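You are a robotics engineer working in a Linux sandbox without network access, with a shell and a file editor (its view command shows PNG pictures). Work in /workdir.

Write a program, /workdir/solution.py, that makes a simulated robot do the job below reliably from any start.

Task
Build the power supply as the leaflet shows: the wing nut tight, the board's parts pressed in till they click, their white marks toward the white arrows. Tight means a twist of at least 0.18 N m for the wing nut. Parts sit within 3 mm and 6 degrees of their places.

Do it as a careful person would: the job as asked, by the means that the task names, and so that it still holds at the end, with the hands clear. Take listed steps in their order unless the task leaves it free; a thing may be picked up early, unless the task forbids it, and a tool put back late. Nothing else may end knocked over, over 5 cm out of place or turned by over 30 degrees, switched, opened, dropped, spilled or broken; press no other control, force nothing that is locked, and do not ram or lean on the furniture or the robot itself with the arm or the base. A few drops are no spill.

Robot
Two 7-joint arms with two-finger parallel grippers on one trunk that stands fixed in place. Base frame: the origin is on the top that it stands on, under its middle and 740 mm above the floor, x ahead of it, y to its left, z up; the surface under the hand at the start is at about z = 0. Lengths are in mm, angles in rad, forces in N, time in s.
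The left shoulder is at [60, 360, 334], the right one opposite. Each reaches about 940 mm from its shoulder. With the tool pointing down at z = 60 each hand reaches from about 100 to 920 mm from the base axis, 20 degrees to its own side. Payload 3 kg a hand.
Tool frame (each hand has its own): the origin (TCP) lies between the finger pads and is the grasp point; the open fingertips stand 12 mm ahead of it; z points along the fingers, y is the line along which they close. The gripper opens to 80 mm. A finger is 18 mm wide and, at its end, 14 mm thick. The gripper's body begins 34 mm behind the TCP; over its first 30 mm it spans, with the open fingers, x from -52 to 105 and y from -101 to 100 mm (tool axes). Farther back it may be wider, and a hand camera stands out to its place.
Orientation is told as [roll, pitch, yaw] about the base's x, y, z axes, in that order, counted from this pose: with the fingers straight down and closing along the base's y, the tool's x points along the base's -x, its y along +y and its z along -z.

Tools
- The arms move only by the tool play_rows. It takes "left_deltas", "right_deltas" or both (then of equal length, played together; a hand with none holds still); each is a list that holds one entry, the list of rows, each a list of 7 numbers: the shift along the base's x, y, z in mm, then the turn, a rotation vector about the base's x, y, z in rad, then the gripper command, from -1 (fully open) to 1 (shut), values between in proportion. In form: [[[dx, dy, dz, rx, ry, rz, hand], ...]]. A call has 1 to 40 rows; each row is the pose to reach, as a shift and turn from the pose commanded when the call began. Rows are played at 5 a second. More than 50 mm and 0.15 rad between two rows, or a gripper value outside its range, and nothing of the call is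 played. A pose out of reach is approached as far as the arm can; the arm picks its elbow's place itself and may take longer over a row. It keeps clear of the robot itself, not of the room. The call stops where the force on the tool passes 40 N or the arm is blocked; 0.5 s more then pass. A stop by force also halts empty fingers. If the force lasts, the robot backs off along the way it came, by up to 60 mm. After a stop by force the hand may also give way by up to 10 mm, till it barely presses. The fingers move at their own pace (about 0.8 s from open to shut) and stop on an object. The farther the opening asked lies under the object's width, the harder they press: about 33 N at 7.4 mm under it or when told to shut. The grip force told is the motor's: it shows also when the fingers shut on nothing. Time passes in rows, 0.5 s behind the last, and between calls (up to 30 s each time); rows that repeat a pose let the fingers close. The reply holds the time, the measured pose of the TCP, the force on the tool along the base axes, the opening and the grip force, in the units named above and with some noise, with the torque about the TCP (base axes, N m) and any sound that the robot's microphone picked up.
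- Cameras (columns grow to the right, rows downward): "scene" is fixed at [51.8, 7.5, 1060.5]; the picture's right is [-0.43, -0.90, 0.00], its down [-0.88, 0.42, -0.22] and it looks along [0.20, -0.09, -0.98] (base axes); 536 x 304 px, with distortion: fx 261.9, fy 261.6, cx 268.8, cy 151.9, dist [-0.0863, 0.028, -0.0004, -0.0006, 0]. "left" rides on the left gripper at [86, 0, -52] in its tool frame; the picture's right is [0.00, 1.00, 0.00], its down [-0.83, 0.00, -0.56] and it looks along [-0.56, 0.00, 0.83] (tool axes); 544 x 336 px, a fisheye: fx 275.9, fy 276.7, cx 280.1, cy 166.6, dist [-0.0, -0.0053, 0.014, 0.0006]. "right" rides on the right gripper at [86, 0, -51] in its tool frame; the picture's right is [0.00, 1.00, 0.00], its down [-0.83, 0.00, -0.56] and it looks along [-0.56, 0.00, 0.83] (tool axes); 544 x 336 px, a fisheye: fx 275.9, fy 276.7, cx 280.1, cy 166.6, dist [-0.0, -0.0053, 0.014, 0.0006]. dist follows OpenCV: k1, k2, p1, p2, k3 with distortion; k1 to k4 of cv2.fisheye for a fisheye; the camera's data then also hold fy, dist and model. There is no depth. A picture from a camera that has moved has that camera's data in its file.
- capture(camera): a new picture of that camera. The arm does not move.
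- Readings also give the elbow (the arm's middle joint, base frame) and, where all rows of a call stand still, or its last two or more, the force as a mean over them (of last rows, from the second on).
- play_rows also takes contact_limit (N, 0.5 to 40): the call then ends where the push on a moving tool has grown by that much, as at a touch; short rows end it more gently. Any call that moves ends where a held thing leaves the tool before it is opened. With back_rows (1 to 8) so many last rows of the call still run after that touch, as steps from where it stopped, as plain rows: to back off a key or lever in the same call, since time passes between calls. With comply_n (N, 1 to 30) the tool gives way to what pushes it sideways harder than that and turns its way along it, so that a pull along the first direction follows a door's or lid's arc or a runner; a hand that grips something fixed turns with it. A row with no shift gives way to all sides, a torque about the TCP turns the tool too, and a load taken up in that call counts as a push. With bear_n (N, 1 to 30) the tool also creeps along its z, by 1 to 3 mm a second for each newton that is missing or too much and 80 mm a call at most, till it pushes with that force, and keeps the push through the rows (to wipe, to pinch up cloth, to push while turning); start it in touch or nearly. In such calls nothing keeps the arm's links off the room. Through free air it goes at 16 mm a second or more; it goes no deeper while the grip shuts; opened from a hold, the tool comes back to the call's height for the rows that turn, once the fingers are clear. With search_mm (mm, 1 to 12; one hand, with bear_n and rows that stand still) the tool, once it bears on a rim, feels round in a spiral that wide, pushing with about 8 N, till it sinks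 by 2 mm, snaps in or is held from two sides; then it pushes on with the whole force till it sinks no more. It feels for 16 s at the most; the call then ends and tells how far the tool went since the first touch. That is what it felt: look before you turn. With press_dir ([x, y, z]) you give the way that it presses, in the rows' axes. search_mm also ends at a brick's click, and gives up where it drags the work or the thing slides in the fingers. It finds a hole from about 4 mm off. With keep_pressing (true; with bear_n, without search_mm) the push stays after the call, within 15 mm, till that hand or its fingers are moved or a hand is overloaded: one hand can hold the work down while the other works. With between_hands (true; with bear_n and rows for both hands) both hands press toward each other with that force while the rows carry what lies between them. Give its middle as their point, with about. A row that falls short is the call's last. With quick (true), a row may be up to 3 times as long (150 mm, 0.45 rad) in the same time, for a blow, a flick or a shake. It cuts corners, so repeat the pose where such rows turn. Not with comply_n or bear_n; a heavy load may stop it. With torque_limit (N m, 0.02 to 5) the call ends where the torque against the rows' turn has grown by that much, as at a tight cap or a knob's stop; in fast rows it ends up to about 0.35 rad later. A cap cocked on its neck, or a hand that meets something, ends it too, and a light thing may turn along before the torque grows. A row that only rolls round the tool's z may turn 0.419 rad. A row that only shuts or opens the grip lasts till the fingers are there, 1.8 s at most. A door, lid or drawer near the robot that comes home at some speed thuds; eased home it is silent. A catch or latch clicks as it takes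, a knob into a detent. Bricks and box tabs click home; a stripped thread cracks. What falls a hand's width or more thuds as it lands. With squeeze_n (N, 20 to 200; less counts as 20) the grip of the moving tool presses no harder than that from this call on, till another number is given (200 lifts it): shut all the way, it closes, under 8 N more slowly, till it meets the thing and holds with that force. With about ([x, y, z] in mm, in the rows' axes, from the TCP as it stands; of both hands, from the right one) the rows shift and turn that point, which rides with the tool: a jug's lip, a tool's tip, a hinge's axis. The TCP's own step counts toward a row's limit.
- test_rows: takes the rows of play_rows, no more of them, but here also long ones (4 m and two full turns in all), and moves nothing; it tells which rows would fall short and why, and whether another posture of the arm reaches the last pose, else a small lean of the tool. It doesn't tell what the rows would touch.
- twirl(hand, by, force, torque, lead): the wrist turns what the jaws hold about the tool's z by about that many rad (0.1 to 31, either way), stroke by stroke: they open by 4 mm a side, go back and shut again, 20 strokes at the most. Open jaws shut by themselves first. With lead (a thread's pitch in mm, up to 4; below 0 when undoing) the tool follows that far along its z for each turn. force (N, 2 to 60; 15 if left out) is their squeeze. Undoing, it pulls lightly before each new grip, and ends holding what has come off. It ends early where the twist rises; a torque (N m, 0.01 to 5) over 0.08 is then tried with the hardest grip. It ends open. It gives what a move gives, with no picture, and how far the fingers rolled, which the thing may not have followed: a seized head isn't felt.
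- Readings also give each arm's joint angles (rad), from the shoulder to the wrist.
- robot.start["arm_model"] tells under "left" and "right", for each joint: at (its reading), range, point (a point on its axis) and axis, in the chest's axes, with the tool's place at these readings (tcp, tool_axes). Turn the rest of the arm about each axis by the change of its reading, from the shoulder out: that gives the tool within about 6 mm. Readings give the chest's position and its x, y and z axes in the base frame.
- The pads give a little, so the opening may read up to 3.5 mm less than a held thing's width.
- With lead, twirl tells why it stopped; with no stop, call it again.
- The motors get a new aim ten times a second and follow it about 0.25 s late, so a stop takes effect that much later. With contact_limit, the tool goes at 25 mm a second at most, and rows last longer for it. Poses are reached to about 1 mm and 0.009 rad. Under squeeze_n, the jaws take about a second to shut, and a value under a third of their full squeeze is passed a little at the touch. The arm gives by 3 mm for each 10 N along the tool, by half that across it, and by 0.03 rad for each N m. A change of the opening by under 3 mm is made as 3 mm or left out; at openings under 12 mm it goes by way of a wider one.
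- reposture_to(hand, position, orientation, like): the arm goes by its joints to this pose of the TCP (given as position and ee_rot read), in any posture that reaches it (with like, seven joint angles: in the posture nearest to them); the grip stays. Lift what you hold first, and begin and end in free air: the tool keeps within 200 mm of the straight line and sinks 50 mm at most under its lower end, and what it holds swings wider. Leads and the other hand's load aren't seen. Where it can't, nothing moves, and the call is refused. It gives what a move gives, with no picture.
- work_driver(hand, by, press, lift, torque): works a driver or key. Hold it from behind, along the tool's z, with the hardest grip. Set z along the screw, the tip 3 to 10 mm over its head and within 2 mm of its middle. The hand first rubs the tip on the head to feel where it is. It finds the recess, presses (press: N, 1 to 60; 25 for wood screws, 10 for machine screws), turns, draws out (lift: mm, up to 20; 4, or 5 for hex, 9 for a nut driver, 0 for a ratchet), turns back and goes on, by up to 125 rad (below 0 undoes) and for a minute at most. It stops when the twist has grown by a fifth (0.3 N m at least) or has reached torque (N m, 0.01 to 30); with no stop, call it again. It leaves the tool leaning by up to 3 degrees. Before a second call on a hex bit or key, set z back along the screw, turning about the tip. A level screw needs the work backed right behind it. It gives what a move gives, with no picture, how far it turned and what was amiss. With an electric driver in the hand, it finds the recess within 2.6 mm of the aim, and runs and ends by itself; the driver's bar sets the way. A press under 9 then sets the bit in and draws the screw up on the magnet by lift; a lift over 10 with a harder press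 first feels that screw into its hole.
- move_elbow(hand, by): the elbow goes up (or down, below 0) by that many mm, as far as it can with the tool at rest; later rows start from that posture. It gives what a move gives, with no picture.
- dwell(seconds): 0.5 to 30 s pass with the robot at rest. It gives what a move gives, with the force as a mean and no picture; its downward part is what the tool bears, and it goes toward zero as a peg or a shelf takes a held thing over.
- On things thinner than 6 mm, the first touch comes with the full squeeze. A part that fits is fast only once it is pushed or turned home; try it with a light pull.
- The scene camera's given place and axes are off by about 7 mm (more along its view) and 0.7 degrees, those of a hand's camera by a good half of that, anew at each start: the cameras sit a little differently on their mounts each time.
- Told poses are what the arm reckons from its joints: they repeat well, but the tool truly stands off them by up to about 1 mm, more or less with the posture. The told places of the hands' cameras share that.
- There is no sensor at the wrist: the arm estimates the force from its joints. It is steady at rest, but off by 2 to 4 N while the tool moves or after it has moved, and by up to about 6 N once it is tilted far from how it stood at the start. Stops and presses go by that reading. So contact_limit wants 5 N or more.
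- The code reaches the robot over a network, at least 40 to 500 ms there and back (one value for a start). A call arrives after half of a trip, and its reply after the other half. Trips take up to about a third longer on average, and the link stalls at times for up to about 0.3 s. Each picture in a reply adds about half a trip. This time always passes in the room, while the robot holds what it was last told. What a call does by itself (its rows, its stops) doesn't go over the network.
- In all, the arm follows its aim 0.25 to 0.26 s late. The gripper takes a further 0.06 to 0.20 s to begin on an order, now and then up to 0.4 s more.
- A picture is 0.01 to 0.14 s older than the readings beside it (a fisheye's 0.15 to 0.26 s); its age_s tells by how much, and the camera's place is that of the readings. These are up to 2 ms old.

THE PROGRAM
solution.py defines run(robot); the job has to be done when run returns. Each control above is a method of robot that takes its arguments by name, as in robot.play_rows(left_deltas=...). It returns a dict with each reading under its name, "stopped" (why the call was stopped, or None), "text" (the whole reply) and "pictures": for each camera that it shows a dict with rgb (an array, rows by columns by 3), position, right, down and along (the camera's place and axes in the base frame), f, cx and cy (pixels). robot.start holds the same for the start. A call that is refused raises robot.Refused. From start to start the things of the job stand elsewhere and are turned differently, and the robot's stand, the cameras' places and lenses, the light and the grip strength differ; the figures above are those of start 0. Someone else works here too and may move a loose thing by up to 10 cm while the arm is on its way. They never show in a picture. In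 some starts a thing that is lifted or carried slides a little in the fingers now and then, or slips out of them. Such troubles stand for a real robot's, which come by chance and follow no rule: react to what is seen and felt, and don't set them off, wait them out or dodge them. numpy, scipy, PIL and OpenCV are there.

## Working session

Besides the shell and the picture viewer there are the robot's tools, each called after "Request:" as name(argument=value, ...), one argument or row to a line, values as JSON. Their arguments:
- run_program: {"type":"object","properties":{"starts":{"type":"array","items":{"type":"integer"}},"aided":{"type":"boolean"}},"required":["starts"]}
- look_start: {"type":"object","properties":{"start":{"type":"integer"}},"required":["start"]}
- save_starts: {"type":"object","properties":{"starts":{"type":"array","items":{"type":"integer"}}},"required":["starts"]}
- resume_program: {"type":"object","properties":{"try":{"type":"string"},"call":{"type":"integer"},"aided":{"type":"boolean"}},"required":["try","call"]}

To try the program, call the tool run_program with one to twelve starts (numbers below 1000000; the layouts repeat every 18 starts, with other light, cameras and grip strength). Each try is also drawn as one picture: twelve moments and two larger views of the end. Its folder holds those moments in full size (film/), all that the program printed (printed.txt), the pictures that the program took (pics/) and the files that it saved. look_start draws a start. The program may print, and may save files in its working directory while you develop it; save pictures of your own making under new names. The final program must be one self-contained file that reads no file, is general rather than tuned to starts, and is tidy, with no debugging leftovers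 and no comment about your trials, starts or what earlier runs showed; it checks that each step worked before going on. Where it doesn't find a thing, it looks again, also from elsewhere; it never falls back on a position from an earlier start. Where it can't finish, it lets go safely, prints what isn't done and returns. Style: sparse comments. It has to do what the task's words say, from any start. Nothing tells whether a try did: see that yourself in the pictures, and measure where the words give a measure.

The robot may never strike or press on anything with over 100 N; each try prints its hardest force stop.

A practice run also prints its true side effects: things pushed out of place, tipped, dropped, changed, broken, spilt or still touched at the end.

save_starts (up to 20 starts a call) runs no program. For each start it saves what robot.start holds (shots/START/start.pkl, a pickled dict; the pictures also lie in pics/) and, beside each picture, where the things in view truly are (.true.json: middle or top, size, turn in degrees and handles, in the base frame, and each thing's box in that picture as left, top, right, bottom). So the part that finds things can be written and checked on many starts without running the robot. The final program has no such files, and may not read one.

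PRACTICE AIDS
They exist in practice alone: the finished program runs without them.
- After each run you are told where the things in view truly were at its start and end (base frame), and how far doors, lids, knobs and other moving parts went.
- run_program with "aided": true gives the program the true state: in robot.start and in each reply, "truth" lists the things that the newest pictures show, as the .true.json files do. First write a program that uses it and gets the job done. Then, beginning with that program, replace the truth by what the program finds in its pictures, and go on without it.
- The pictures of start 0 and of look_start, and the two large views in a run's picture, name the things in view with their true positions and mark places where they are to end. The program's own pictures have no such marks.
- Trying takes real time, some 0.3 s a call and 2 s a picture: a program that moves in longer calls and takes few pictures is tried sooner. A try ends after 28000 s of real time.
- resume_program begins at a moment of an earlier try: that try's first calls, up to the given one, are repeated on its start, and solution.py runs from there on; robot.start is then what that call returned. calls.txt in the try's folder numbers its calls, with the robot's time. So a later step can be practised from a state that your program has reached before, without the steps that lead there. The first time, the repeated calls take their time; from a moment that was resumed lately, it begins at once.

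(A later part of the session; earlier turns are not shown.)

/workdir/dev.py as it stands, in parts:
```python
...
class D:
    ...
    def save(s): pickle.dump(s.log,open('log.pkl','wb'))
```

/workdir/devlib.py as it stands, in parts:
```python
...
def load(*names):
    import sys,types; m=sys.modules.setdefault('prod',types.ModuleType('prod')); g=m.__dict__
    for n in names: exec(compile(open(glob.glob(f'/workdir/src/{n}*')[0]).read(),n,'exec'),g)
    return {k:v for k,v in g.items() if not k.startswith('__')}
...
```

```bash
cd /workdir && cat > tmp/tor.py <<'E'
import sys,glob,pickle,numpy as np
for f in sorted(glob.glob('runs/0[2-4]*/log.pkl')):
    try: L=pickle.load(open(f,'rb'))
    except Exception as e: continue
    seq=[]
    for i,e in enumerate(L):
        if not isinstance(e,dict): continue
        for t in e.get('truth') or []:
            if 'transformer' in t['name']:
                v=(round(t.get('tilt',-1)/10)*10, round(t['centre'][2]))
                if not seq or seq[-1][1]!=v: seq.append((i,v))
    if seq: print(f[5:17],seq[:8])
E
python tmp/tor.py
```

```text
027_start0/l [(0, (0, 8)), (0, (0, 14)), (1, (0, 8)), (1, (0, 14)), (2, (0, 8)), (2, (0, 14)), (3, (0, 8)), (3, (0, 14))]
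027_start11/ [(0, (0, 8)), (0, (0, 14)), (1, (0, 8)), (1, (0, 14)), (2, (0, 8)), (2, (0, 14)), (3, (0, 8)), (3, (0, 14))]
027_start2/l [(0, (0, 8)), (0, (0, 14)), (1, (0, 8)), (1, (0, 14)), (2, (0, 8)), (2, (0, 14)), (3, (0, 8)), (3, (0, 14))]
027_start3/l [(0, (0, 8)), (0, (0, 14)), (1, (0, 8)), (1, (0, 14)), (2, (0, 8)), (2, (0, 14)), (3, (0, 8)), (3, (0, 14))]
027_start5/l [(0, (0, 8)), (0, (0, 14)), (1, (0, 8)), (1, (0, 14)), (2, (0, 8)), (2, (0, 14)), (3, (0, 8)), (3, (0, 14))]
027_start8/l [(0, (0, 8)), (0, (0, 14)), (1, (0, 8)), (1, (0, 14)), (2, (0, 8)), (2, (0, 14)), (3, (0, 8)), (3, (0, 14))]
029_start19/ [(0, (0, 8)), (0, (0, 14)), (1, (0, 8)), (1, (0, 14)), (2, (0, 8)), (2, (0, 14)), (3, (0, 8)), (3, (0, 14))]
029_start26/ [(0, (0, 8)), (0, (0, 14)), (1, (0, 8)), (1, (0, 14)), (2, (0, 8)), (2, (0, 14)), (3, (0, 8)), (3, (0, 14))]
029_start27/ [(0, (0, 8)), (0, (0, 14)), (1, (0, 8)), (1, (0, 14)), (2, (0, 8)), (2, (0, 14)), (3, (0, 8)), (3, (0, 14))]
029_start32/ [(0, (0, 8)), (0, (0, 14)), (1, (0, 8)), (1, (0, 14)), (2, (0, 8)), (2, (0, 14)), (3, (0, 8)), (3, (0, 14))]
030_start18/ [(0, (0, 8)), (0, (0, 14)), (1, (0, 8)), (1, (0, 14)), (2, (0, 8)), (2, (0, 14)), (3, (0, 8)), (3, (0, 14))]
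030_start20/ [(0, (0, 8)), (0, (0, 14)), (1, (0, 8)), (1, (0, 14)), (2, (0, 8)), (2, (0, 14)), (3, (0, 8)), (3, (0, 14))]
030_start21/ [(0, (0, 8)), (0, (0, 14)), (1, (0, 8)), (1, (0, 14)), (2, (0, 8)), (2, (0, 14)), (3, (0, 8)), (3, (0, 14))]
030_start22/ [(0, (0, 8)), (0, (0, 14)), (1, (0, 8)), (1, (0, 14)), (2, (0, 8)), (2, (0, 14)), (3, (0, 8)), (3, (0, 14))]
030_start23/ [(0, (0, 8)), (0, (0, 14)), (1, (0, 8)), (1, (0, 14)), (2, (0, 8)), (2, (0, 14)), (3, (0, 8)), (3, (0, 14))]
030_start24/ [(0, (0, 8)), (0, (0, 14)), (1, (0, 8)), (1, (0, 14)), (2, (0, 8)), (2, (0, 14)), (3, (0, 8)), (3, (0, 14))]
030_start25/ [(0, (0, 8)), (0, (0, 14)), (1, (0, 8)), (1, (0, 14)), (2, (0, 8)), (2, (0, 14)), (3, (0, 8)), (3, (0, 14))]
030_start30/ [(0, (0, 8)), (0, (0, 14)), (1, (0, 8)), (1, (0, 14)), (2, (0, 8)), (2, (0, 14)), (3, (0, 8)), (3, (0, 14))]
030_start33/ [(0, (0, 8)), (0, (0, 14)), (1, (0, 8)), (1, (0, 14)), (2, (0, 8)), (2, (0, 14)), (3, (0, 8)), (3, (0, 14))]
031_start1/l [(0, (0, 8)), (0, (0, 14)), (1, (0, 8)), (1, (0, 14)), (2, (0, 8)), (2, (0, 14)), (3, (0, 8)), (3, (0, 14))]
031_start10/ [(0, (0, 8)), (0, (0, 14)), (1, (0, 8)), (1, (0, 14)), (2, (0, 8)), (2, (0, 14)), (3, (0, 8)), (3, (0, 14))]
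031_start12/ [(0, (0, 8)), (0, (0, 14)), (1, (0, 8)), (1, (0, 14)), (2, (0, 8)), (2, (0, 14)), (3, (0, 8)), (3, (0, 14))]
031_start17/ [(0, (0, 8)), (0, (0, 14)), (1, (0, 8)), (1, (0, 14)), (2, (0, 8)), (2, (0, 14)), (3, (0, 8)), (3, (0, 14))]
031_start4/l [(0, (0, 8)), (0, (0, 14)), (1, (0, 8)), (1, (0, 14)), (2, (0, 8)), (2, (0, 14)), (3, (0, 8)), (3, (0, 14))]
031_start7/l [(0, (0, 8)), (0, (0, 14)), (1, (0, 8)), (1, (0, 14)), (2, (0, 8)), (2, (0, 14)), (3, (0, 8)), (3, (0, 14))]
032_start34/ [(0, (0, 8)), (0, (0, 14)), (1, (0, 8)), (1, (0, 14)), (2, (0, 8)), (2, (0, 14)), (3, (0, 8)), (3, (0, 14))]
032_start37/ [(0, (0, 8)), (0, (0, 14)), (1, (0, 8)), (1, (0, 14)), (2, (0, 8)), (2, (0, 14)), (3, (0, 8)), (3, (0, 14))]
032_start38/ [(0, (0, 8)), (0, (0, 14)), (1, (0, 8)), (1, (0, 14)), (2, (0, 8)), (2, (0, 14)), (3, (0, 8)), (3, (0, 14))]
032_start45/ [(0, (0, 8)), (0, (0, 14)), (1, (0, 8)), (1, (0, 14)), (2, (0, 8)), (2, (0, 14)), (3, (0, 8)), (3, (0, 14))]
032_start49/ [(0, (0, 8)), (0, (0, 14)), (1, (0, 8)), (1, (0, 14)), (2, (0, 8)), (2, (0, 14)), (3, (0, 8)), (3, (0, 14))]
033_start1/l [(0, (0, 8)), (0, (0, 14)), (1, (0, 8)), (1, (0, 14)), (2, (0, 8)), (2, (0, 14)), (3, (0, 8)), (3, (0, 14))]
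033_start11/ [(0, (0, 8)), (0, (0, 14)), (1, (0, 8)), (1, (0, 14)), (2, (0, 8)), (2, (0, 14)), (3, (0, 8)), (3, (0, 14))]
033_start34/ [(0, (0, 8)), (0, (0, 14)), (1, (0, 8)), (1, (0, 14)), (2, (0, 8)), (2, (0, 14)), (3, (0, 8)), (3, (0, 14))]
033_start37/ [(0, (0, 8)), (0, (0, 14)), (1, (0, 8)), (1, (0, 14)), (2, (0, 8)), (2, (0, 14)), (3, (0, 8)), (3, (0, 14))]
033_start49/ [(0, (0, 8)), (0, (0, 14)), (1, (0, 8)), (1, (0, 14)), (2, (0, 8)), (2, (0, 14)), (3, (0, 8)), (3, (0, 14))]
033_start5/l [(0, (0, 8)), (0, (0, 14)), (1, (0, 8)), (1, (0, 14)), (2, (0, 8)), (2, (0, 14)), (3, (0, 8)), (3, (0, 14))]
034_start11/ [(0, (0, 8)), (0, (0, 14)), (1, (0, 8)), (1, (0, 14)), (2, (0, 8)), (2, (0, 14)), (3, (0, 8)), (3, (0, 14))]
034_start12/ [(0, (0, 8)), (0, (0, 14)), (1, (0, 8)), (1, (0, 14)), (2, (0, 8)), (2, (0, 14)), (3, (0, 8)), (3, (0, 14))]
034_start34/ [(0, (0, 8)), (0, (0, 14)), (1, (0, 8)), (1, (0, 14)), (2, (0, 8)), (2, (0, 14)), (3, (0, 8)), (3, (0, 14))]
034_start37/ [(0, (0, 8)), (0, (0, 14)), (1, (0, 8)), (1, (0, 14)), (2, (0, 8)), (2, (0, 14)), (3, (0, 8)), (3, (0, 14))]
034_start49/ [(0, (0, 8)), (0, (0, 14)), (1, (0, 8)), (1, (0, 14)), (2, (0, 8)), (2, (0, 14)), (3, (0, 8)), (3, (0, 14))]
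034_start5/l [(0, (0, 8)), (0, (0, 14)), (1, (0, 8)), (1, (0, 14)), (2, (0, 8)), (2, (0, 14)), (3, (0, 8)), (3, (0, 14))]
035_start11/ [(0, (0, 8)), (0, (0, 14)), (1, (0, 8)), (1, (0, 14)), (2, (0, 8)), (2, (0, 14)), (3, (0, 8)), (3, (0, 14))]
035_start12/ [(0, (0, 8)), (0, (0, 14)), (1, (0, 8)), (1, (0, 14)), (2, (0, 8)), (2, (0, 14)), (3, (0, 8)), (3, (0, 14))]
035_start34/ [(0, (0, 8)), (0, (0, 14)), (1, (0, 8)), (1, (0, 14)), (2, (0, 8)), (2, (0, 14)), (3, (0, 8)), (3, (0, 14))]
035_start37/ [(0, (0, 8)), (0, (0, 14)), (1, (0, 8)), (1, (0, 14)), (2, (0, 8)), (2, (0, 14)), (3, (0, 8)), (3, (0, 14))]
035_start49/ [(0, (0, 8)), (0, (0, 14)), (1, (0, 8)), (1, (0, 14)), (2, (0, 8)), (2, (0, 14)), (3, (0, 8)), (3, (0, 14))]
035_start5/l [(0, (0, 8)), (0, (0, 14)), (1, (0, 8)), (1, (0, 14)), (2, (0, 8)), (2, (0, 14)), (3, (0, 8)), (3, (0, 14))]
037_start50/ [(0, (0, 8)), (0, (0, 14)), (1, (0, 8)), (1, (0, 14)), (2, (0, 8)), (2, (0, 14)), (3, (0, 8)), (3, (0, 14))]
037_start56/ [(0, (0, 8)), (0, (0, 14)), (1, (0, 8)), (1, (0, 14)), (2, (0, 8)), (2, (0, 14)), (3, (0, 8)), (3, (0, 14))]
037_start57/ [(0, (0, 8)), (0, (0, 14)), (1, (0, 8)), (1, (0, 14)), (2, (0, 8)), (2, (0, 14)), (3, (0, 8)), (3, (0, 14))]
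037_start61/ [(0, (0, 8)), (0, (0, 14)), (1, (0, 8)), (1, (0, 14)), (2, (0, 8)), (2, (0, 14)), (3, (0, 8)), (3, (0, 14))]
037_start62/ [(0, (0, 8)), (0, (0, 14)), (1, (0, 8)), (1, (0, 14)), (2, (0, 8)), (2, (0, 14)), (3, (0, 8)), (3, (0, 14))]
037_start65/ [(0, (0, 8)), (0, (0, 14)), (1, (0, 8)), (1, (0, 14)), (2, (0, 8)), (2, (0, 14)), (3, (0, 8)), (3, (0, 14))]
040_start39/ [(0, (0, 8)), (0, (0, 14)), (1, (0, 8)), (1, (0, 14)), (2, (0, 8)), (2, (0, 14)), (3, (0, 8)), (3, (0, 14))]
040_start40/ [(0, (0, 8)), (0, (0, 14)), (1, (0, 8)), (1, (0, 14)), (2, (0, 8)), (2, (0, 14)), (3, (0, 8)), (3, (0, 14))]
040_start41/ [(0, (0, 8)), (0, (0, 14)), (1, (0, 8)), (1, (0, 14)), (2, (0, 8)), (2, (0, 14)), (3, (0, 8)), (3, (0, 14))]
040_start42/ [(0, (0, 8)), (0, (0, 14)), (1, (0, 8)), (1, (0, 14)), (2, (0, 8)), (2, (0, 14)), (3, (0, 8)), (3, (0, 14))]
041_start35/ [(0, (0, 8)), (0, (0, 14)), (1, (0, 8)), (1, (0, 14)), (2, (0, 8)), (2, (0, 14)), (3, (0, 8)), (3, (0, 14))]
041_start44/ [(0, (0, 8)), (0, (0, 14)), (1, (0, 8)), (1, (0, 14)), (2, (0, 8)), (2, (0, 14)), (3, (0, 8)), (3, (0, 14))]
041_start47/ [(0, (0, 8)), (0, (0, 14)), (1, (0, 8)), (1, (0, 14)), (2, (0, 8)), (2, (0, 14)), (3, (0, 8)), (3, (0, 14))]
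041_start48/ [(0, (0, 8)), (0, (0, 14)), (1, (0, 8)), (1, (0, 14)), (2, (0, 8)), (2, (0, 14)), (3, (0, 8)), (3, (0, 14))]
041_start63/ [(0, (0, 8)), (0, (0, 14)), (1, (0, 8)), (1, (0, 14)), (2, (0, 8)), (2, (0, 14)), (3, (0, 8)), (3, (0, 14))]
041_start68/ [(0, (0, 8)), (0, (0, 14)), (1, (0, 8)), (1, (0, 14)), (2, (0, 8)), (2, (0, 14)), (3, (0, 8)), (3, (0, 14))]
```

```bash
cd /workdir && cat > tmp/tor.py <<'E'
import sys,glob,pickle,numpy as np
for f in sorted(glob.glob('runs/0[2-4]*/log.pkl')):
    try: L=pickle.load(open(f,'rb'))
    except Exception as e: continue
    seq=[]
    for i,e in enumerate(L):
        if not isinstance(e,dict): continue
        for t in e.get('truth') or []:
            if t['name'].split()[-1]=='transformer':
                v=(round(t.get('tilt',-1)/20)*20)
                if not seq or seq[-1][1]!=v: seq.append((i,v,[round(c) for c in t['centre']],e.get('tag')))
    if len(seq)>1 or seq and seq[0][1]!=0: print(f[5:17],seq[:10])
E
python tmp/tor.py; grep -n -A32 "== toroid" runs/041_start44/dbg.txt | cut -c1-220 | head -70
```

```text
027_start8/l [(0, 0, [356, 389, 14], 'survey'), (117, 100, [391, -1, 261], 'handover toroid'), (122, 180, [317, 119, 22], 'survey')]
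029_start26/ [(0, 0, [356, 388, 14], 'survey'), (88, 20, [251, 188, 20], 'survey'), (104, 0, [287, 132, 122], 'fit toroid')]
037_start62/ [(0, 0, [356, 388, 14], 'survey'), (44, 100, [389, 2, 259], 'handover toroid'), (49, 180, [285, 131, 122], 'fit toroid')]
041_start44/ [(0, 0, [356, 388, 14], 'survey'), (58, 100, [330, 1, 170], 'handover toroid'), (63, 180, [286, 131, 122], 'fit toroid')]
75:  . == toroid 92 369.0
76-  . reposture off left None (1.2388706056712275, 0.13175278626427578) [ 0.41 -0.   -0.41 -0.    0.    0.   -0.  ] [-1.24  0.01  0.63  2.04  0.7   1.08 -0.17]
77-  . locate [(1.53, 0.87, 0)]
78-  . inspect toroid 2 0.87 2.09 [356.5  388.61  13.42] 0.44 (array([ 0.5 ,  0.61, -0.58]), 101.0, 0)
79-  . choice left (0, 150, 0) 2.82 inf
80-  . choice left (0, 120, 0) 2.83 inf
81-  . choice left (0, 90, 0) 2.94 inf
82-  . choice left (0, 60, 0) 3.0 inf
83-  . choice left (0, 0, 0) 3.01 inf
84-  . choice left (0, 30, 0) 3.01 inf
85-  . choice left (0, 330, 0) 3.21 inf
86-  . choice left (0, 210, 0) 3.46 inf
87-  . choice left (0, 30, 40) 0.98 2.95
88-  . plan plan_handover left (0, 30, 40) [1.39 0.8  2.92] 0.39 71
89-  . close_in 26 0.95 1.45 [ 0.08  0.19  0.08  0.03 -0.    0.13] (array([ 0.58,  0.8 , -0.5 ]), 101.0, 0)
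90-  . close_in 0 0.97 1.77 [-0.02  0.06 -0.7  -0.12  0.33 -0.36] (array([ 0.48,  0.67, -1.28]), 101.0, 0)
91-  . close_in None 0.86 1.43 [-0.04  0.09 -0.86 -0.11  0.29  0.19] (array([ 0.47,  0.71, -1.43]), 101.0, 0)
92-  . grip 57.4 58 [ 0.67 -0.13  0.32  0.05  0.   -0.54] 43.9
93-  . load 57.4 0.89 0.9  [ 0.1   0.16 -0.01] 1.08 [-0.14  0.21  0.17] 1.29 (array([-0.25,  0.13, -1.26]), 101.0, 0)
94-  . handover 3.8 (0, 270, 180) [-0. -0. -4.] 0.01 [330.62   3.33 171.16]
95-  . load 57.4 0.89 0.89  [ 0.08 -0.01 -0.23] 0.7 [ 0.81  0.05 -0.69] 0.82 (array([-0.04, -0.88,  0.24]), 7.0, 106)
96-  . close_in 26 0.79 1.9 [-0.03 -0.51  0.79  0.34 -0.42 -0.09] (array([-0.69, -0.23,  0.05]), 7.0, 106)
97-  . close_in 0 0.66 1.63 [ 0.1  -0.82  0.33  0.52 -0.74 -0.09] (array([-0.9 , -0.68,  0.34]), 7.0, 106)
98-  . close_in None 0.76 1.18 [ 0.07 -0.9   0.21  0.55 -0.47  0.95] (array([-0.95, -0.8 ,  0.35]), 7.0, 106)
99-  . grip 57.7 58 [ 0.87  0.01 -0.   -0.32  0.13  0.8 ] 43.8
100-  . marks [0. 0. 0.]
101-  . forces [ 0.4 -1.8 -4.3] [-0.8  1.6  0.2]
102-  . load 57.4 0.72 0.72  [-0.06  0.25 -0.06] 0.67 [-0.12  0.26 -0.01] 0.69 (array([-1.17, -0.38,  0.37]), 7.0, 107)
103-  . load 57.4 0.8 0.8  [-0.09 -0.03  0.03] 0.44 [-0.67 -0.03  0.41] 0.45 (array([-0.63,  0.48,  0.73]), -10.0, 180)
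104-  . board 0.91 [ 0.15  0.13 -0.1  -0.02 -0.08  0.04]
105-  . load 57.4 0.8 0.8  [-0.05  0.01  0.06] 0.17 [-0.41  0.01  0.29] 0.17 (array([-0.51,  0.29,  0.78]), -10.0, 179)
106-  . board 0.82 [-0.1  -0.25  0.29  0.03 -0.03 -0.04]
107-  . touch 1.44 [-0.01  0.27] [-0.3 -0.2  3.8] []
```

```bash
cd /workdir && cat src/45_grasp.py && sed -n 1,204p src/60_bench.py
```

```text
# ---------------------------------------------------------------- grasps

class Field:
    """Distances to a shape, in a table."""

    def __init__(self, shape, step):
        self.low, self.step = shape.corners.min(0) - 12, step
        xs, ys, zs = (np.arange(low, high + 12 + step, step) for low, high in zip(self.low, shape.corners.max(0)))
        self.table = np.array([shape.distance(np.eye(4), grid([x], ys, zs)).reshape(len(ys), -1) for x in xs], np.float32)

    def distance(self, points):
        cells = np.clip(((points - self.low) / self.step + 0.5).astype(int), 0, np.array(self.table.shape) - 1)
        return self.table[cells[..., 0], cells[..., 1], cells[..., 2]]


PALM_FIELD, FINGER_FIELD = Field(PALM, 2.0), Field(FINGER, 0.5)


def hand_distance(points, opening):
    """How far points, given in the tool's frame, are from the hand."""
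    mirrored = points.copy()
    mirrored[..., 1] = np.abs(points[..., 1]) - opening / 2
    return np.minimum(PALM_FIELD.distance(points), FINGER_FIELD.distance(mirrored))


@cache
def hand_points(opening):
    points = np.vstack([carry(place, shape.ends[:, 0]) for shape, place in hand_shapes(opening)])
    return points[np.unique(np.rint(points / 2), axis=0, return_index=True)[1]]


def hand_room(tool, opening, things):
    """The gap between the hand and the nearest of the things, up to 10 mm."""
    points, room = carry(tool, hand_points(round(opening, 1))), 10.0
    for shape, place in things:
        if shape.distance(place, carry(tool, [(0, 0, -70)]))[0] < 170:
            theirs = carry(inverse(tool) @ place, shape.ends[:, 0])
            room = min(room, shape.distance(place, points).min(), hand_distance(theirs, opening).min())
    return room


@dataclass(eq=False)
class Grasp:
    tool: np.ndarray        # in the part's frame
    width: float
    cost: float
    way: tuple              # which pinch, yaw and tilt
    squared: object = None  # the grasp that it becomes if the jaws turn the part as they close


@cache
def pinch_table(pinch, tilt):
    """Levels on the part's axis and depths in the jaws for a pinch, with costs. Long contacts cost little."""
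    breadth, low, high = pinch.breadth, pinch.low, pinch.high
    face = grid(np.linspace(-breadth, breadth, 1 + 2 * int(breadth)), [0], np.linspace(low, high, 1 + 2 * int(high - low)))
    spots = (grid(np.arange(low - 9, high + 9, 0.5 if high - low < 15 else 1.5), [3]) if tilt % 180 == 0
             else grid(np.arange(low - 6, high + 6.1, 2.0), np.arange(pinch.least_depth, 11.6, 1.0)))
    rows = []
    for level, depth in spots:
        touch = carry(inverse(shift(z=level) @ turn("y", tilt) @ DOWN @ shift(z=3 - depth)), face)[:, ::2]
        touch = touch[np.all(np.abs(touch) < 8.6, 1)]
        if len(touch) > 2:
            span, margin = np.sqrt(12 * touch.var(0).sum()), 9 - np.abs(touch.mean(0)).max()
            rows.append((level, depth, (max(15 - span, 0) / 7) ** 2 + (max(8 - margin, 0) / 4) ** 2))
    return np.array(sorted(rows, key=lambda row: row[2])).reshape(-1, 3)


def grasps(kind, place, tilts, most_lean, start=0):
    """The pinches of a part at that place that come from above and clear the bench, cheapest first.

    The yaws round a cylinder are counted from `start`."""
    found = []
    for number, pinch in enumerate(kind.pinches):
        base = place @ pinch.frame
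        for yaw, tilt in grid(pinch.yaws or np.arange(0, 360, 30) + start, tilts):
            frame = turn("z", yaw) @ turn("y", tilt) @ DOWN
            upward = (base @ frame)[2, :3]
            leaning, slope = np.degrees([np.arccos(np.clip(-upward[2], -1, 1)), np.arcsin(min(abs(upward[1]), 1))])
            if leaning > most_lean or slope > (35 if pinch.yaws else 20):
                continue
            rows = pinch_table(pinch, tilt)
            lowest = (hand_points(pinch.width + 7) @ upward).min()
            rows = rows[base[2, 3] + rows[:, 0] * base[2, 2] - rows[:, 1] * upward[2] + lowest > 0.6]
            for level, depth, cost in rows[np.unique(rows[:, 0], return_index=True)[1]]:
                found.append(Grasp(pinch.frame @ shift(z=level) @ frame @ shift(z=-depth), pinch.width,
                                   cost + 0.5 * (leaning / 45) ** 2 + (slope / 15) ** 2, (number, yaw, tilt)))
    return sorted(found, key=lambda grasp: grasp.cost)


def hands_apart(lift, finals):
    """The gaps between a hand that holds a part and another in each of the final grasps, all of one width."""
    steps = inverse(lift.tool) @ np.array([final.tool for final in finals])
    back, gaps = np.linalg.inv(steps), np.full(len(finals), 10.0)
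    for stride, own_play, their_play in ((13, 0, HANDOVER_PLAY), (1, 0, HANDOVER_PLAY), (1, HANDOVER_PLAY, 0)):
        own, theirs = lift.width + own_play, finals[0].width + their_play
        for frames, moved, fixed in ((steps, theirs, own), (back, own, theirs)):
            clear, points = gaps > 2, hand_points(moved)[::stride]
            points = points[points[:, 2] > -90] @ frames[clear, :3, :3].transpose(0, 2, 1) + frames[clear, None, :3, 3]
            gaps[clear] = np.minimum(gaps[clear], hand_distance(points, fixed).min(1))
    return gaps


HANDOVER_PLAY = 8

# ---------------------------------------------------------------- what is known of the bench

@dataclass(eq=False)
class Part:
    name: str
    socket: str
    place: np.ndarray = None    # while it lies loose
    fitted: np.ndarray = None   # in the board's frame, once it is home
    missed: list = field(default_factory=list)      # the hands and tool poses with which a pick failed
    laid: list = field(default_factory=list)        # the spots where it has been laid down
    tried: bool = False         # its ends look alike, but a try has told which is up
    fault: str = None

    @property
    def kind(self):
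        return KINDS[self.name]

    @property
    def alike(self):
        return HALF_TURNS if self.tried else self.kind.alike


@dataclass
class Load:
    part: Part
    held: np.ndarray            # the part in the tool's frame
    width: float
    doubtful: bool = False
    examined: int = 0
    misfits: int = 0

    @property
    def spins_freely(self):
        """Whether it is a round part with a mark, held from above."""
        return self.part.kind.spins is FINE and self.held[2, 2] < -0.9

    @property
    def shows_mark(self):
        return -self.held[0, 0] > self.part.kind.mark_seen

    def ball(self):
        return np.r_[self.held[:3, 3], np.linalg.norm(self.part.kind.bulk.corners, axis=1).max()]

    def grasp(self):
        return Grasp(inverse(self.held), self.width, 0, ())


def level_yaw(place):
    """The yaw about a part's axis at which the jaws close level."""
    return round(heading(place[2])) if abs(place[2, 2]) < 0.98 else 0


def fits_round(kind, grasp):
    return hand_room(grasp.tool, grasp.width + 1.5, [(kind.bulk, np.eye(4))]) > 0.2


def makeshifts(part, lifts):
    """The lifts set off to one side or turned about the vertical, for a part that no hand gets square to."""
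    found = [Grasp(lift.tool @ shift(y=aside), lift.width + 2 * abs(aside), lift.cost + abs(aside) / 8,
                   lift.way + (aside,), lift)
             for lift in lifts if lift.cost < 4 for aside in (7, -7, 14, -14) if lift.width + 2 * abs(aside) < 68]
    for lift in {lift.way: lift for lift in lifts[::-1] if lean(part.place @ lift.tool @ DOWN) < 25}.values():
        for angle in (20, -20, 35, -35):
            turning = Rotation.from_rotvec(part.place[2, :3] * np.radians(angle)).as_matrix()
            tool = pose(lift.tool[:3, 3], turning @ lift.tool[:3, :3])
            for span in np.arange(lift.width, 60, 2):
                grasp = Grasp(tool, span, lift.cost + abs(angle) / 20, lift.way + (angle,), lift)
                if fits_round(part.kind, grasp):
                    found.append(grasp)
                    break
    return sorted(found, key=lambda grasp: grasp.cost)


def crowding(room):
    return (max(5 - room, 0) / 3.5) ** 2


def takeovers(lift, finals):
    """The final grasps that leave room for a hand in `lift`, as (cost, grasp), the best of each way."""
    found = {}
    for width in {final.width for final in finals}:
        group = [final for final in finals if final.width == width]
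        for final, room in zip(group, hands_apart(lift, group)):
            if room > 2 and final.cost + crowding(room) < found.get(final.way, [np.inf])[0]:
                found[final.way] = (final.cost + crowding(room), final)
    return sorted(found.values(), key=lambda option: option[0])


def set_on_side(kind, grasp, side):
    """The tool's pose, over the origin, that stands a part on that side as nearly as the hand allows, and the lean left."""
    upright = DOWN @ inverse(grasp.tool)
    turning = Rotation.align_vectors([-UP], [upright[:3, :3] @ side])[0].as_rotvec()
    for left in range(0, 91, 3):
        rest = twist(np.r_[0, 0, 0, turning - unit(turning) * min(np.radians(left), np.linalg.norm(turning))])
        tool = set_down(kind.shape, (0, 0), rest @ pose(axes=upright[:3, :3])) @ grasp.tool
        lowest = carry(tool, hand_points(grasp.width + 10))[:, 2].min()
        if lowest > -1:
            return shift(z=max(1 - lowest, 0)) @ tool, left
    return shift(z=1 - lowest) @ tool, 0


def wall_behind(board, leaflet):
    """The nearest that the wall can be: it is behind the leaflet, and the board stands well clear of it."""
    return shift(leaflet[0, 3] + np.clip(board[0, 3] + 398 - leaflet[0, 3], 200, 255))


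class Bench:
    """The places of the things, and the grasps that they leave room for."""

    def __init__(self):
        self.parts = [Part(*step) for step in STEPS]
        self.board = self.leaflet = self.holder = self.wall = None
        self.unsurveyed = True

    def things(self, but=None):
        if self.leaflet is None:
            return UNKNOWN_ROOM
        things = [(BOARD_BULK, self.board), (LEAFLET_BULK, self.leaflet), (WALL, self.wall)]
        things += [(HOLDER_BULK, self.holder)] * (self.holder is not None) + [(CLUTTER, np.eye(4))] * self.unsurveyed
        places = [(part, part.place if part.fitted is None else self.board @ part.fitted) for part in self.parts]
        return things + [(part.kind.bulk, place) for part, place in places if place is not None and part is not but]

    def scenery(self, but):
        """The painted things that may show behind a part."""
        things = [(BOARD, self.board)] + [(HOLDER, self.holder)] * (self.holder is not None)
        return things + [(part.kind.shape, self.board @ part.fitted) for part in self.parts
                         if part.fitted is not None and part is not but]

    def is_raised(self, spot):
        """Whether what lies at the spot may be lying on the board or on the holder."""
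        return any(shape.distance(place, np.array([[*spot[:2], 5]]))[0] < 12
                   for shape, place in self.things() if shape in (BOARD_BULK, HOLDER_BULK))

    def homes(self, part, held):
        """The poses in which the part is home with the hand above it."""
        middle = self.board @ shift(*SOCKETS[part.socket], part.kind.seated)
        homes = [middle @ turned for turned in part.alike if lean(turned @ inverse(held) @ DOWN) < part.kind.most_lean + 14]
        if part.kind.round and homes:
            start = heading((homes[0] @ inverse(held))[:, 1])
            homes = [shift(*middle[:3, 3]) @ turn("z", yaw - start) @ pose(axes=homes[0][:3, :3]) for yaw in range(0, 360, 30)]
        return homes

    def room_at_home(self, part, tool, width, drop=2.8):
        """The hand's room on letting go, and its opening then. What goes over the stud may drop the last bit."""
        tool, things = shift(z=drop * (part.socket == "stud")) @ tool, self.things(part)
        room = hand_room(tool, width + 7, things)
        return (room, width + 7) if room > 2 or room < -1 else (min(hand_room(tool, width + 4, things), 2), width + 4)

    def finals(self, part, start):
        """The grasps in which the part can be put home. They cost more if it is crowded there or they hide the mark."""
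        kind, rooms, found = part.kind, {}, []

        def room_at(tool, width):
            key = (width, *np.round(tool[:3].ravel(), 2) + 0.0)
            if key not in rooms:
                rooms[key] = self.room_at_home(part, tool, width, 1.5)[0]
            return rooms[key]

        for end_up in [UPRIGHT, INVERTED][:1 + any(turned[2, 2] < 0 for turned in part.alike)]:
            for grasp in grasps(kind, shift(z=kind.seated) @ end_up, (0, 180, 20, -20), kind.most_lean + 1, start):
                if grasp.cost < 5 and fits_round(kind, grasp) and (part.name != "nut" or grasp.way[0] == 0):
                    best = 0
                    for home in self.homes(part, inverse(grasp.tool)):
                        best = best if best > 5 else max(best, room_at(home @ grasp.tool, grasp.width))
                    if best > 1.3:
                        hidden = np.clip(5 * (kind.mark_seen + 0.4 + grasp.tool[0, 0]), 0, 3)
                        cost = grasp.cost + crowding(best) + hidden + 2 * (grasp.way[2] % 180 > 0)
                        found.append(Grasp(grasp.tool, grasp.width, cost, grasp.way))
        return sorted(found, key=lambda grasp: grasp.cost)

    def approach(self, part, grasp):
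        """The cost and the opening with which the hand gets to a grasp of a loose part; None if it cannot."""
        tool, things = part.place @ grasp.tool, self.things(part) + FIXTURES
        if not fits_round(part.kind, grasp):
            return None
        options = []
        for play, cost in ((13, 0), (7, 0.5)):
            opening = grasp.width + play
            room = hand_room(tool, opening, things)
            if room > 1.5 and carry(tool, hand_points(opening))[:, 2].min() > 0.4:
                room = min(room, *(hand_room(tool @ shift(z=-back), opening, things) for back in (15, 40)))
                options += [(cost + crowding(room), opening)] if room > 1.5 else []
                if room > 4:
                    break
        return min(options, default=None)

    def clear_spots(self, part, arm, fitter):
        """Spots on the mat with much room round them and easy to reach, also for the arm that is to fit the part."""
        spots = grid(np.arange(160, 561, 20.0), np.arange(-500, 501, 20.0), [10])
        room = np.min([shape.distance(place, spots + (0, 0, z)) for shape, place in self.things(part) + FIXTURES
                       for z in (-5, 60)], 0)
        awkward = 0.5 * np.maximum(spots[:, 0] + 220 - self.wall[0, 3], 0) + self.random.uniform(0, 8, len(spots))
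        awkward += sum(50 * (np.linalg.norm(spots[:, :2] - old, axis=1) < 70) for old in part.laid)
        for each in (arm, fitter):
            away = np.linalg.norm(spots[:, :2] - each.shoulder[:2], axis=1)
            awkward += 0.4 * np.maximum(380 - away, 0) + 0.05 * np.maximum(away - 520, 0) + 0.4 * np.maximum(away - 680, 0)
        return spots[np.argsort(awkward - np.minimum(room, 110)), :2]


WALL = Shape(1e3).box(100, 0, 200, 3000, 0, 2000)
CLUTTER = Shape(1e3).box(300, 0, 700, 1400, 0, 60)
UNKNOWN_ROOM = [(Shape(1e3).box(700, 0, 600, 3000, 0, 275), np.eye(4)), (CLUTTER, np.eye(4)), (WALL, shift(680))]
```

```bash
cd /workdir && cat src/70_looking.py; ls runs/041_start44 | head; ls runs/041_start44/pics | sed -n 40,75p
```

```text
# ---------------------------------------------------------------- looking

def hide(views, hiding, behind=()):
    for view in views:
        view.hiding, view.behind = hiding, behind
    return views


def far_masks(leaflet=None):
    masks = [(MAST_FOOT, np.eye(4)), (ARM_TRUNK, shift(60, 360)), (ARM_TRUNK, shift(60, -360))]
    return masks + [(LEAFLET_SHADE, leaflet)] * (leaflet is not None)


class Looking(Motion, Bench):
    """Keeps the knowledge of the bench up to date."""

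    def __init__(self, robot):
        Motion.__init__(self, robot)
        Bench.__init__(self)
        self.first_views = self.first_board = self.first_things = None

    def bulk(self):
        return self.things()

    def by_reach(self, spot):
        return sorted(self.arms, key=lambda arm: -arm.side * spot[1])

    def look_from(self, arm, spot, yaw, tilt, distance):
        """A list with the view from there, empty if the arm cannot get there."""
        return [self.look(arm)] if self.reach(arm, [viewpoint(spot, yaw, tilt, distance)]) else []

    def overview(self, yaw):
        """Views of the whole bench; only of its middle while a part is held."""
        views, carrying = [], [arm for arm in self.arms if arm.load]
        for arm in carrying or self.arms:
            TAG[0] = "survey"
            self.park(self.other(arm))
            if not arm.load and arm.opening < 75:
                self.jaws(arm, 80)
            for x, y, tilt in MIDDLE_STATIONS + ([] if carrying else OUTER_STATIONS):
                views += self.look_from(arm, (x, y * arm.side, 0), yaw, tilt, 420 + 2 * tilt)
        return views

    def in_the_way(self, but):
        return [thing for thing in self.things(but) if thing[0] is not WALL]

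    def find_fixtures(self, views):
        """Finds the board, the leaflet and the holder, and hides them in the views. False if they do not show."""
        masks = far_masks()
        hide(views, masks)
        board = find_board(views)
        if board is None:
            return False
        if self.board is None or gap(self.board, board)[0] > 4 or gap(self.board, board)[1] > 1.5:
            self.board = board
        masks.append((BOARD_BULK, self.board))
        masks += [(part.kind.bulk, self.board @ part.fitted) for part in self.parts if part.fitted is not None]
        leaflet = find_leaflet(views)
        if leaflet is None:
            return False
        masks.append((LEAFLET_SHADE, leaflet))
        if self.wall is None:
            self.wall = wall_behind(board, leaflet)
        self.leaflet, self.holder = leaflet, find_holder(views)
        masks += [(HOLDER_BULK, self.holder)] * (self.holder is not None)
        return True

    def survey(self):
        """Finds the things on the bench, and learns how the cameras sit on the hands."""
        for arm in self.arms:
            self.glide(arm, shift(z=max(0, 350 - arm.tool[2, 3])) @ arm.aim)
        views = []
        for yaw in SURVEY_YAWS:
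            fresh = self.overview(yaw)
            for arm in self.arms:
                own = [view for view in fresh if view.hand == arm.hand]
                gains = white_balance(own) if own else 1.0
                arm.balance = arm.balance * gains
                for view in own:
                    view.rgb = (view.rgb * gains).astype(np.float32)
            views += fresh
            if self.find_fixtures(views):
                break
        else:
            raise Trouble("the board and its leaflet are not found")
        for arm in self.arms[::-1]:
            self.calibrate(arm)
        for view in views:
            view.mount = self.arms[HANDS.index(view.hand)].mount
        if self.take_stock(views):
            self.add_finds(views, True)
            self.first_views, self.first_board, self.first_things = views, self.board, self.things()

    def calibrate(self, arm):
        views, middle = [], carry(self.board, (0, -40, PCB_TOP))
        TAG[0] = "calib"
        for yaw, tilt, distance in ((0, 34, 175), (85, 25, 175), (0, 0, 200), (-85, 25, 175), (-170 * arm.side, 25, 185),
                                    (50, 30, 195), (-50, 30, 195), (130, 20, 200), (-130, 20, 200), (180, 10, 220), (0, 20, 230)):
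            fresh = self.look_from(arm, middle, yaw, tilt, distance)
            views += fresh
            if fresh and len(views) >= 5:
                count, board = fit_mount(views, self.board)
                if count >= 4:
                    arm.mount, self.board = views[0].mount, board
                    return
        raise Trouble("the board is not seen well enough")

    def loose_parts(self):
        carried = [arm.load.part for arm in self.arms if arm.load]
        return [part for part in self.parts if part.fitted is None and part not in carried]

    def take_stock(self, views):
        """Forgets the parts whose places are bare, and looks for all that are missing. False if the views are no good."""
        if not self.find_fixtures(views):
            return False
        for part in self.loose_parts():
            if part.name == "card" and self.holder is not None:
                part.place = self.card_in_holder(views)
            elif part.place is not None and evidence(best_views(views, part.place[:3, 3], 2), part.kind, part.place) < -0.3:
                debug("forgotten", part.name)
                part.place = None
        self.add_finds(views, False)
        self.unsurveyed = False
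        return True

    def add_finds(self, views, doubtful):
        loose = self.loose_parts()
        hide(views, views[0].hiding + [(part.kind.bulk, part.place) for part in loose if part.place is not None])
        missing = [part for part in loose if part.place is None]
        for part, place in zip(missing, find_parts(views, [part.kind for part in missing], doubtful) if missing else []):
            part.place = place

    def card_in_holder(self, views):
        card, slot = KINDS["card"], self.holder @ CARD_SLOT
        near = best_views(views, carry(slot, (0, 0, 12)), 3)
        place = read_marks(near, card, slot)
        debug("card", evidence(near, card, place))
        return place if self.unsurveyed or evidence(near, card, place) > 0.1 else None

    def guesses(self, part, views):
        """Places where a missing part may be: on the mat, or wherever the bench has changed since the survey."""
        if not self.take_stock(views):
            return
        yield part.place
        masks, bulks = views[0].hiding, [kind.bulk for kind in KINDS.values()]
        hide(views, far_masks(self.leaflet) + [thing for thing in self.things(part) + self.first_things if thing[0] in bulks])
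        spots = new_spots(views, self.first_views, self.board, self.first_board, 4)
        yield from (shift(*spot) @ ON_BACK for spot in spots)
        hide(views, masks)
        self.add_finds(views, True)
        yield part.place

    def search(self, part):
        """Looks over the whole bench again, until the part is found."""
        views, part.tried = [], False
        for yaw in SURVEY_YAWS:
            views += self.overview(yaw)
            for part.place in self.guesses(part, views):
                if part.place is not None:
                    with suppress(Lost):
                        self.inspect(part, guessed=True)
                        return
        raise Failure("it is nowhere to be seen")

    def close_views(self, part, place):
        """Two near views of a part from different sides, the first toward its top if it lies, and the first one's arm."""
        spot, axis, hiding = place[:3, 3], place[:3, 2], self.in_the_way(part)
        views, yaws = [], []
        TAG[0] = "inspect " + part.name
        for arm in self.by_reach(spot):
            first = heading(-axis) if abs(axis[2]) < 0.7 and len(part.kind.spins) > 2 else heading(spot - arm.shoulder)
            first = heading(place[:3, 0]) + 30 if part.name == "card" else first
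            for tilt, distance in ((36, 160), (15, 200), (52, 200), (25, 260), (55, 270)):
                for yaw in first + np.array([0, 40, -40, 110, -110, 180, 75, -75, 145, -145]):
                    if len(views) < 2 and all(np.cos(np.radians(yaw - old)) < 0.4 + 0.35 * (distance > 250) for old in yaws):
                        camera = (viewpoint(spot, yaw, tilt, distance) @ TOLD_MOUNT)[:3, 3]
                        hidden = cast([(shape, shift(*-camera) @ where) for shape, where in hiding],
                                      unit(spot - camera)[None])[0][0] < distance - 5
                        found = [] if hidden else self.look_from(arm, spot, yaw, tilt, distance)
                        views, yaws = views + found, yaws + [yaw] * len(found)
        if not views:
            part.place = None
            raise Lost("no hand gets a view of it")
        return hide(views, hiding, self.scenery(part) * self.is_raised(spot)), self.arms[HANDS.index(views[0].hand)]

    def inspect(self, part, guessed=False):
        """Measures where a part lies. Gives the arm that is over it."""
        views, arm = self.close_views(part, part.place)
        kind, spot = part.kind, part.place[:3, 3]
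        if part.name == "card" and lean(part.place) < 10:
            place, share = refine(views, kind.shape, read_marks(views, kind, part.place),
                                  (2, 2, 1.5, 0.05, 0.05, 0.05), (8, 5, 3, 2))
        else:
            place, share = locate(views, kind, spot, 9)
            if share < 0.65 or merit(views, kind, place, share) < 0.95 or guessed:
                place, share = max((place, share), locate(views, kind, spot, 27), key=lambda fit: merit(views, kind, *fit))
        debug("inspect", part.name, len(views), share, evidence(views, kind, place), place[:3, 3], lean(place), truly(part, place))
        if share < (0.5 if guessed else 0.42) or evidence(views, kind, place) < (0.2 if guessed else -0.3):
            part.place = None
            raise Lost("it is not where it was")
        part.place = min((place @ turned for turned in kind.alike), key=lambda each: gap(each, part.place)[1])
        return arm

    def sight(self, arm, view):
        """Brings the board's place up to date from a near view."""
        view.hiding = [thing for thing in self.in_the_way(None) if thing[0] is not BOARD_BULK]
        if arm.load:
            view.hiding.append((arm.load.part.kind.bulk, view.tool @ arm.load.held))
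        board, share = refine([view], BOARD, self.board, (2, 2, 0.7, 0.002, 0.002, 0.02), (8, 5, 3, 2))
        debug("board", share, degs(inverse(self.board) @ board))
        if share < 0.4:
            raise Lost("the board is not where it was")
        self.board = board

    def check_load(self, arm):
        """Measures how the part sits in the jaws. Gives the view."""
        load, view = arm.load, self.look(arm)
        kind, place = load.part.kind, view.tool @ load.held
        across = max(0.2, (load.width - arm.opening - 1.2) / 2)
        fitted, share = refine([view], kind.shape, place, (0.3, across, 1.5, 0.01, 0.03, 0.003), (6, 3, 2), "other", view.tool)
        slid, slid_share = relocate_held([view], kind, place)
        apart = np.linalg.norm(slid[:3, 3] - fitted[:3, 3]) + np.degrees(np.arccos(min(slid[:3, 2] @ fitted[:3, 2], 1))) / 3
        load.doubtful = (slid_share > share + 0.1 + 0.1 * load.examined and apart > 2
                         or (share < 0.4 or abs(arm.opening - load.width + 1) > 4) and not load.examined)
        if load.spins_freely and load.shows_mark and not load.doubtful:
            spun = read_spin(view, kind, fitted, (0.3, 0.2, 1))
            debug("spin", load.held[0, 0], heading((inverse(fitted) @ spun)[:, 0]), heading(spun[:, 0]) - 90)
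            fitted, load.doubtful = spun, gap(fitted, spun)[1] > 12 and load.examined < 2
        debug("load", arm.opening, share, slid_share, "DOUBT" * bool(load.doubtful), (inverse(view.tool) @ fitted - load.held)[:3, 3], gap(place, fitted)[1], (inverse(view.tool) @ slid - load.held)[:3, 3], gap(place, slid)[1], truly(load.part, fitted))
        if load.doubtful:
            raise Trouble("it has slid in the jaws")
        load.held = inverse(view.tool) @ fitted
        return view

    def examine(self, arm):
        """Shows the held part to the other hand's camera, and measures it in the views of both."""
        load, mate = arm.load, self.other(arm)
        TAG[0] = "examine " + load.part.name
        for x, yaw in ((330, -90), (330, -60), (280, -120), (330, 0)):
            if self.reach(arm, [shift(x, 40 * arm.side, 180) @ turn("z", yaw * arm.side) @ DOWN]):
                break
        views = [self.look(arm)]
        place = views[0].tool @ load.held
        for aside, tilt, distance in ((0, 65, 180), (30, 60, 190), (-30, 60, 190), (0, 50, 240), (40, 75, 240), (-40, 75, 240)):
            if len(views) < 2:
                views += self.look_from(mate, place[:3, 3], heading(arm.tool[:, 0]) + aside, tilt, distance)
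        hide(views[1:], hand_shapes(arm.opening, arm.tool, PAD_SEEN))
        found = read_marks(views, load.part.kind, relocate_held(views, load.part.kind, place)[0], MARK_MARGIN)
        debug("examine", len(views), degs(inverse(views[0].tool) @ found @ inverse(load.held))[3:], (inverse(views[0].tool) @ found - load.held)[:3, 3], truly(load.part, found))
        load.held, load.doubtful, load.examined = inverse(views[0].tool) @ found, False, load.examined + 1
        self.park(mate)


SURVEY_YAWS = (0, 50, -50)
MIDDLE_STATIONS, OUTER_STATIONS = [(400, 90, 0), (230, 100, 0)], [(250, 420, 0), (420, 400, 0), (600, 420, 25)]
MARK_MARGIN = 25

calls.txt
dbg.txt
film
film.png
log.pkl
pics
printed.txt
solution.py
state.pkl
069_left.png
073_left.json
073_left.png
075_left.json
075_left.png
078_left.json
078_left.png
090_right.json
090_right.png
096_right.json
096_right.png
1001_left.json
1001_left.png
100_right.json
100_right.png
1011_left.json
1011_left.png
1012_left.json
1012_left.png
1018_right.json
1018_right.png
1021_right.json
1021_right.png
1025_right.json
1025_right.png
1027_right.json
1027_right.png
1030_right.json
1030_right.png
1034_right.json
1034_right.png
1039_right.json
1039_right.png
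103_right.json
103_right.png
1041_right.json
```

```bash
cd /workdir && python - <<'E'
import pickle,numpy as np
L=pickle.load(open('runs/041_start44/log.pkl','rb'))
print(L[58].keys())
for i in range(50,70):
    e=L[i]
    t=[t for t in e.get('truth') or [] if t['name'].split()[-1]=='transformer']
    print(i,e.get('tag'),e.get('hand'),e.get('call'),t[0] if t else None)
E
ls runs/041_start44/pics/*.png | sed 's/.*\///' | sort -n | sed -n 48,72p | tr '\n' ' '
```

```text
dict_keys(['tag', 'pic', 'hand', 'tool', 'mount', 'opening', 'joints', 'told', 'truth', 'time', 'balance', 'board', 'load', 'tools', 'parts', 'fixed'])
50 fit seat right None {'name': 'toroid transformer', 'centre': [356.0, 388.0, 14.0], 'size': [58.0, 58.0, 28.0], 'yaw': 101.0, 'tilt': 0, 'foot_top_z': [0.0, 28.0]}
51 fit seat right None {'name': 'toroid transformer', 'centre': [356.0, 388.0, 14.0], 'size': [58.0, 58.0, 28.0], 'yaw': 101.0, 'tilt': 0, 'foot_top_z': [0.0, 28.0]}
52 inspect toroid left None {'name': 'toroid transformer', 'centre': [356.0, 388.0, 14.0], 'size': [58.0, 58.0, 28.0], 'yaw': 101.0, 'tilt': 0, 'foot_top_z': [0.0, 28.0]}
53 inspect toroid left None {'name': 'toroid transformer', 'centre': [356.0, 388.0, 14.0], 'size': [58.0, 58.0, 28.0], 'yaw': 101.0, 'tilt': 0, 'foot_top_z': [0.0, 28.0]}
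54 pick toroid left None {'name': 'toroid transformer', 'centre': [356.0, 388.0, 14.0], 'size': [58.0, 58.0, 28.0], 'yaw': 101.0, 'tilt': 0, 'foot_top_z': [0.0, 28.0]}
55 pick toroid left None {'name': 'toroid transformer', 'centre': [356.0, 388.0, 14.0], 'size': [58.0, 58.0, 28.0], 'yaw': 101.0, 'tilt': 0, 'foot_top_z': [0.0, 28.0]}
56 pick toroid left None {'name': 'toroid transformer', 'centre': [356.0, 388.0, 14.0], 'size': [58.0, 58.0, 28.0], 'yaw': 101.0, 'tilt': 0, 'foot_top_z': [0.0, 28.0]}
57 pick toroid left None {'name': 'toroid transformer', 'centre': [381.0, 403.0, 88.0], 'size': [58.0, 58.0, 28.0], 'yaw': 101.0, 'tilt': 0, 'foot_top_z': [73.0, 102.0]}
58 handover toroid left None {'name': 'toroid transformer', 'centre': [330.0, 1.0, 170.0], 'size': [58.0, 58.0, 28.0], 'yaw': 7.0, 'tilt': 106, 'foot_top_z': [131.0, 209.0]}
59 handover toroid right None {'name': 'toroid transformer', 'centre': [330.0, 1.0, 170.0], 'size': [58.0, 58.0, 28.0], 'yaw': 7.0, 'tilt': 106, 'foot_top_z': [131.0, 209.0]}
60 handover toroid right None {'name': 'toroid transformer', 'centre': [330.0, 1.0, 170.0], 'size': [58.0, 58.0, 28.0], 'yaw': 7.0, 'tilt': 106, 'foot_top_z': [131.0, 209.0]}
61 handover toroid right None {'name': 'toroid transformer', 'centre': [330.0, 1.0, 170.0], 'size': [58.0, 58.0, 28.0], 'yaw': 7.0, 'tilt': 106, 'foot_top_z': [131.0, 209.0]}
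62 handover toroid right None {'name': 'toroid transformer', 'centre': [330.0, 1.0, 170.0], 'size': [58.0, 58.0, 28.0], 'yaw': 7.0, 'tilt': 107, 'foot_top_z': [131.0, 209.0]}
63 fit toroid right None {'name': 'toroid transformer', 'centre': [286.0, 131.0, 122.0], 'size': [58.0, 58.0, 28.0], 'yaw': -10.0, 'tilt': 180, 'foot_top_z': [108.0, 136.0]}
64 fit toroid right None {'name': 'toroid transformer', 'centre': [286.0, 131.0, 77.0], 'size': [58.0, 58.0, 28.0], 'yaw': -10.0, 'tilt': 179, 'foot_top_z': [62.0, 91.0]}
65 fit toroid right None {'name': 'toroid transformer', 'centre': [286.0, 132.0, 26.0], 'size': [58.0, 58.0, 28.0], 'yaw': -10.0, 'tilt': 180, 'foot_top_z': [12.0, 40.0]}
66 inspect disc left None {'name': 'toroid transformer', 'centre': [286.0, 132.0, 26.0], 'size': [58.0, 58.0, 28.0], 'yaw': -10.0, 'tilt': 180, 'foot_top_z': [12.0, 40.0]}
67 inspect disc left None {'name': 'toroid transformer', 'centre': [286.0, 132.0, 26.0], 'size': [58.0, 58.0, 28.0], 'yaw': -10.0, 'tilt': 180, 'foot_top_z': [12.0, 40.0]}
68 pick disc right None {'name': 'toroid transformer', 'centre': [286.0, 132.0, 26.0], 'size': [58.0, 58.0, 28.0], 'yaw': -10.0, 'tilt': 180, 'foot_top_z': [12.0, 40.0]}
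69 pick disc right None {'name': 'toroid transformer', 'centre': [286.0, 132.0, 26.0], 'size': [58.0, 58.0, 28.0], 'yaw': -10.0, 'tilt': 180, 'foot_top_z': [12.0, 40.0]}
182_right.png 186_right.png 188_right.png 191_right.png 195_right.png 200_right.png 202_right.png 208_right.png 217_left.png 219_left.png 225_left.png 227_left.png 230_left.png 234_left.png 239_left.png 243_right.png 245_right.png 248_right.png 257_right.png 260_right.png 262_right.png 269_right.png 276_left.png 281_left.png 294_right.png 
```

```bash
cd /workdir && python - <<'E'
from PIL import Image
import glob
d='runs/041_start44/pics/'
names=['217_left','219_left','234_left','239_left','243_right','269_right']
W=Image.new('RGB',(544*2*1,336*3))
ims=[Image.open(d+n+'.png').convert('RGB').rotate(180) for n in names]
W=Image.new('RGB',(816*2,504*3))
for i,im in enumerate(ims): W.paste(im.resize((816,504),Image.LANCZOS),((i%2)*816,(i//2)*504))
W.save('tmp/a.png')
E
ls runs/00[1-9]* -d; ls tmp/*.png | head -50
```

```text
runs/002_start1
runs/003_start0
runs/004_start0
runs/005_start0
runs/006_start0
runs/007_start3
runs/008_start8
runs/009_start1
runs/009_start4
tmp/a.png
tmp/b.png
tmp/c.png
tmp/cap.png
```

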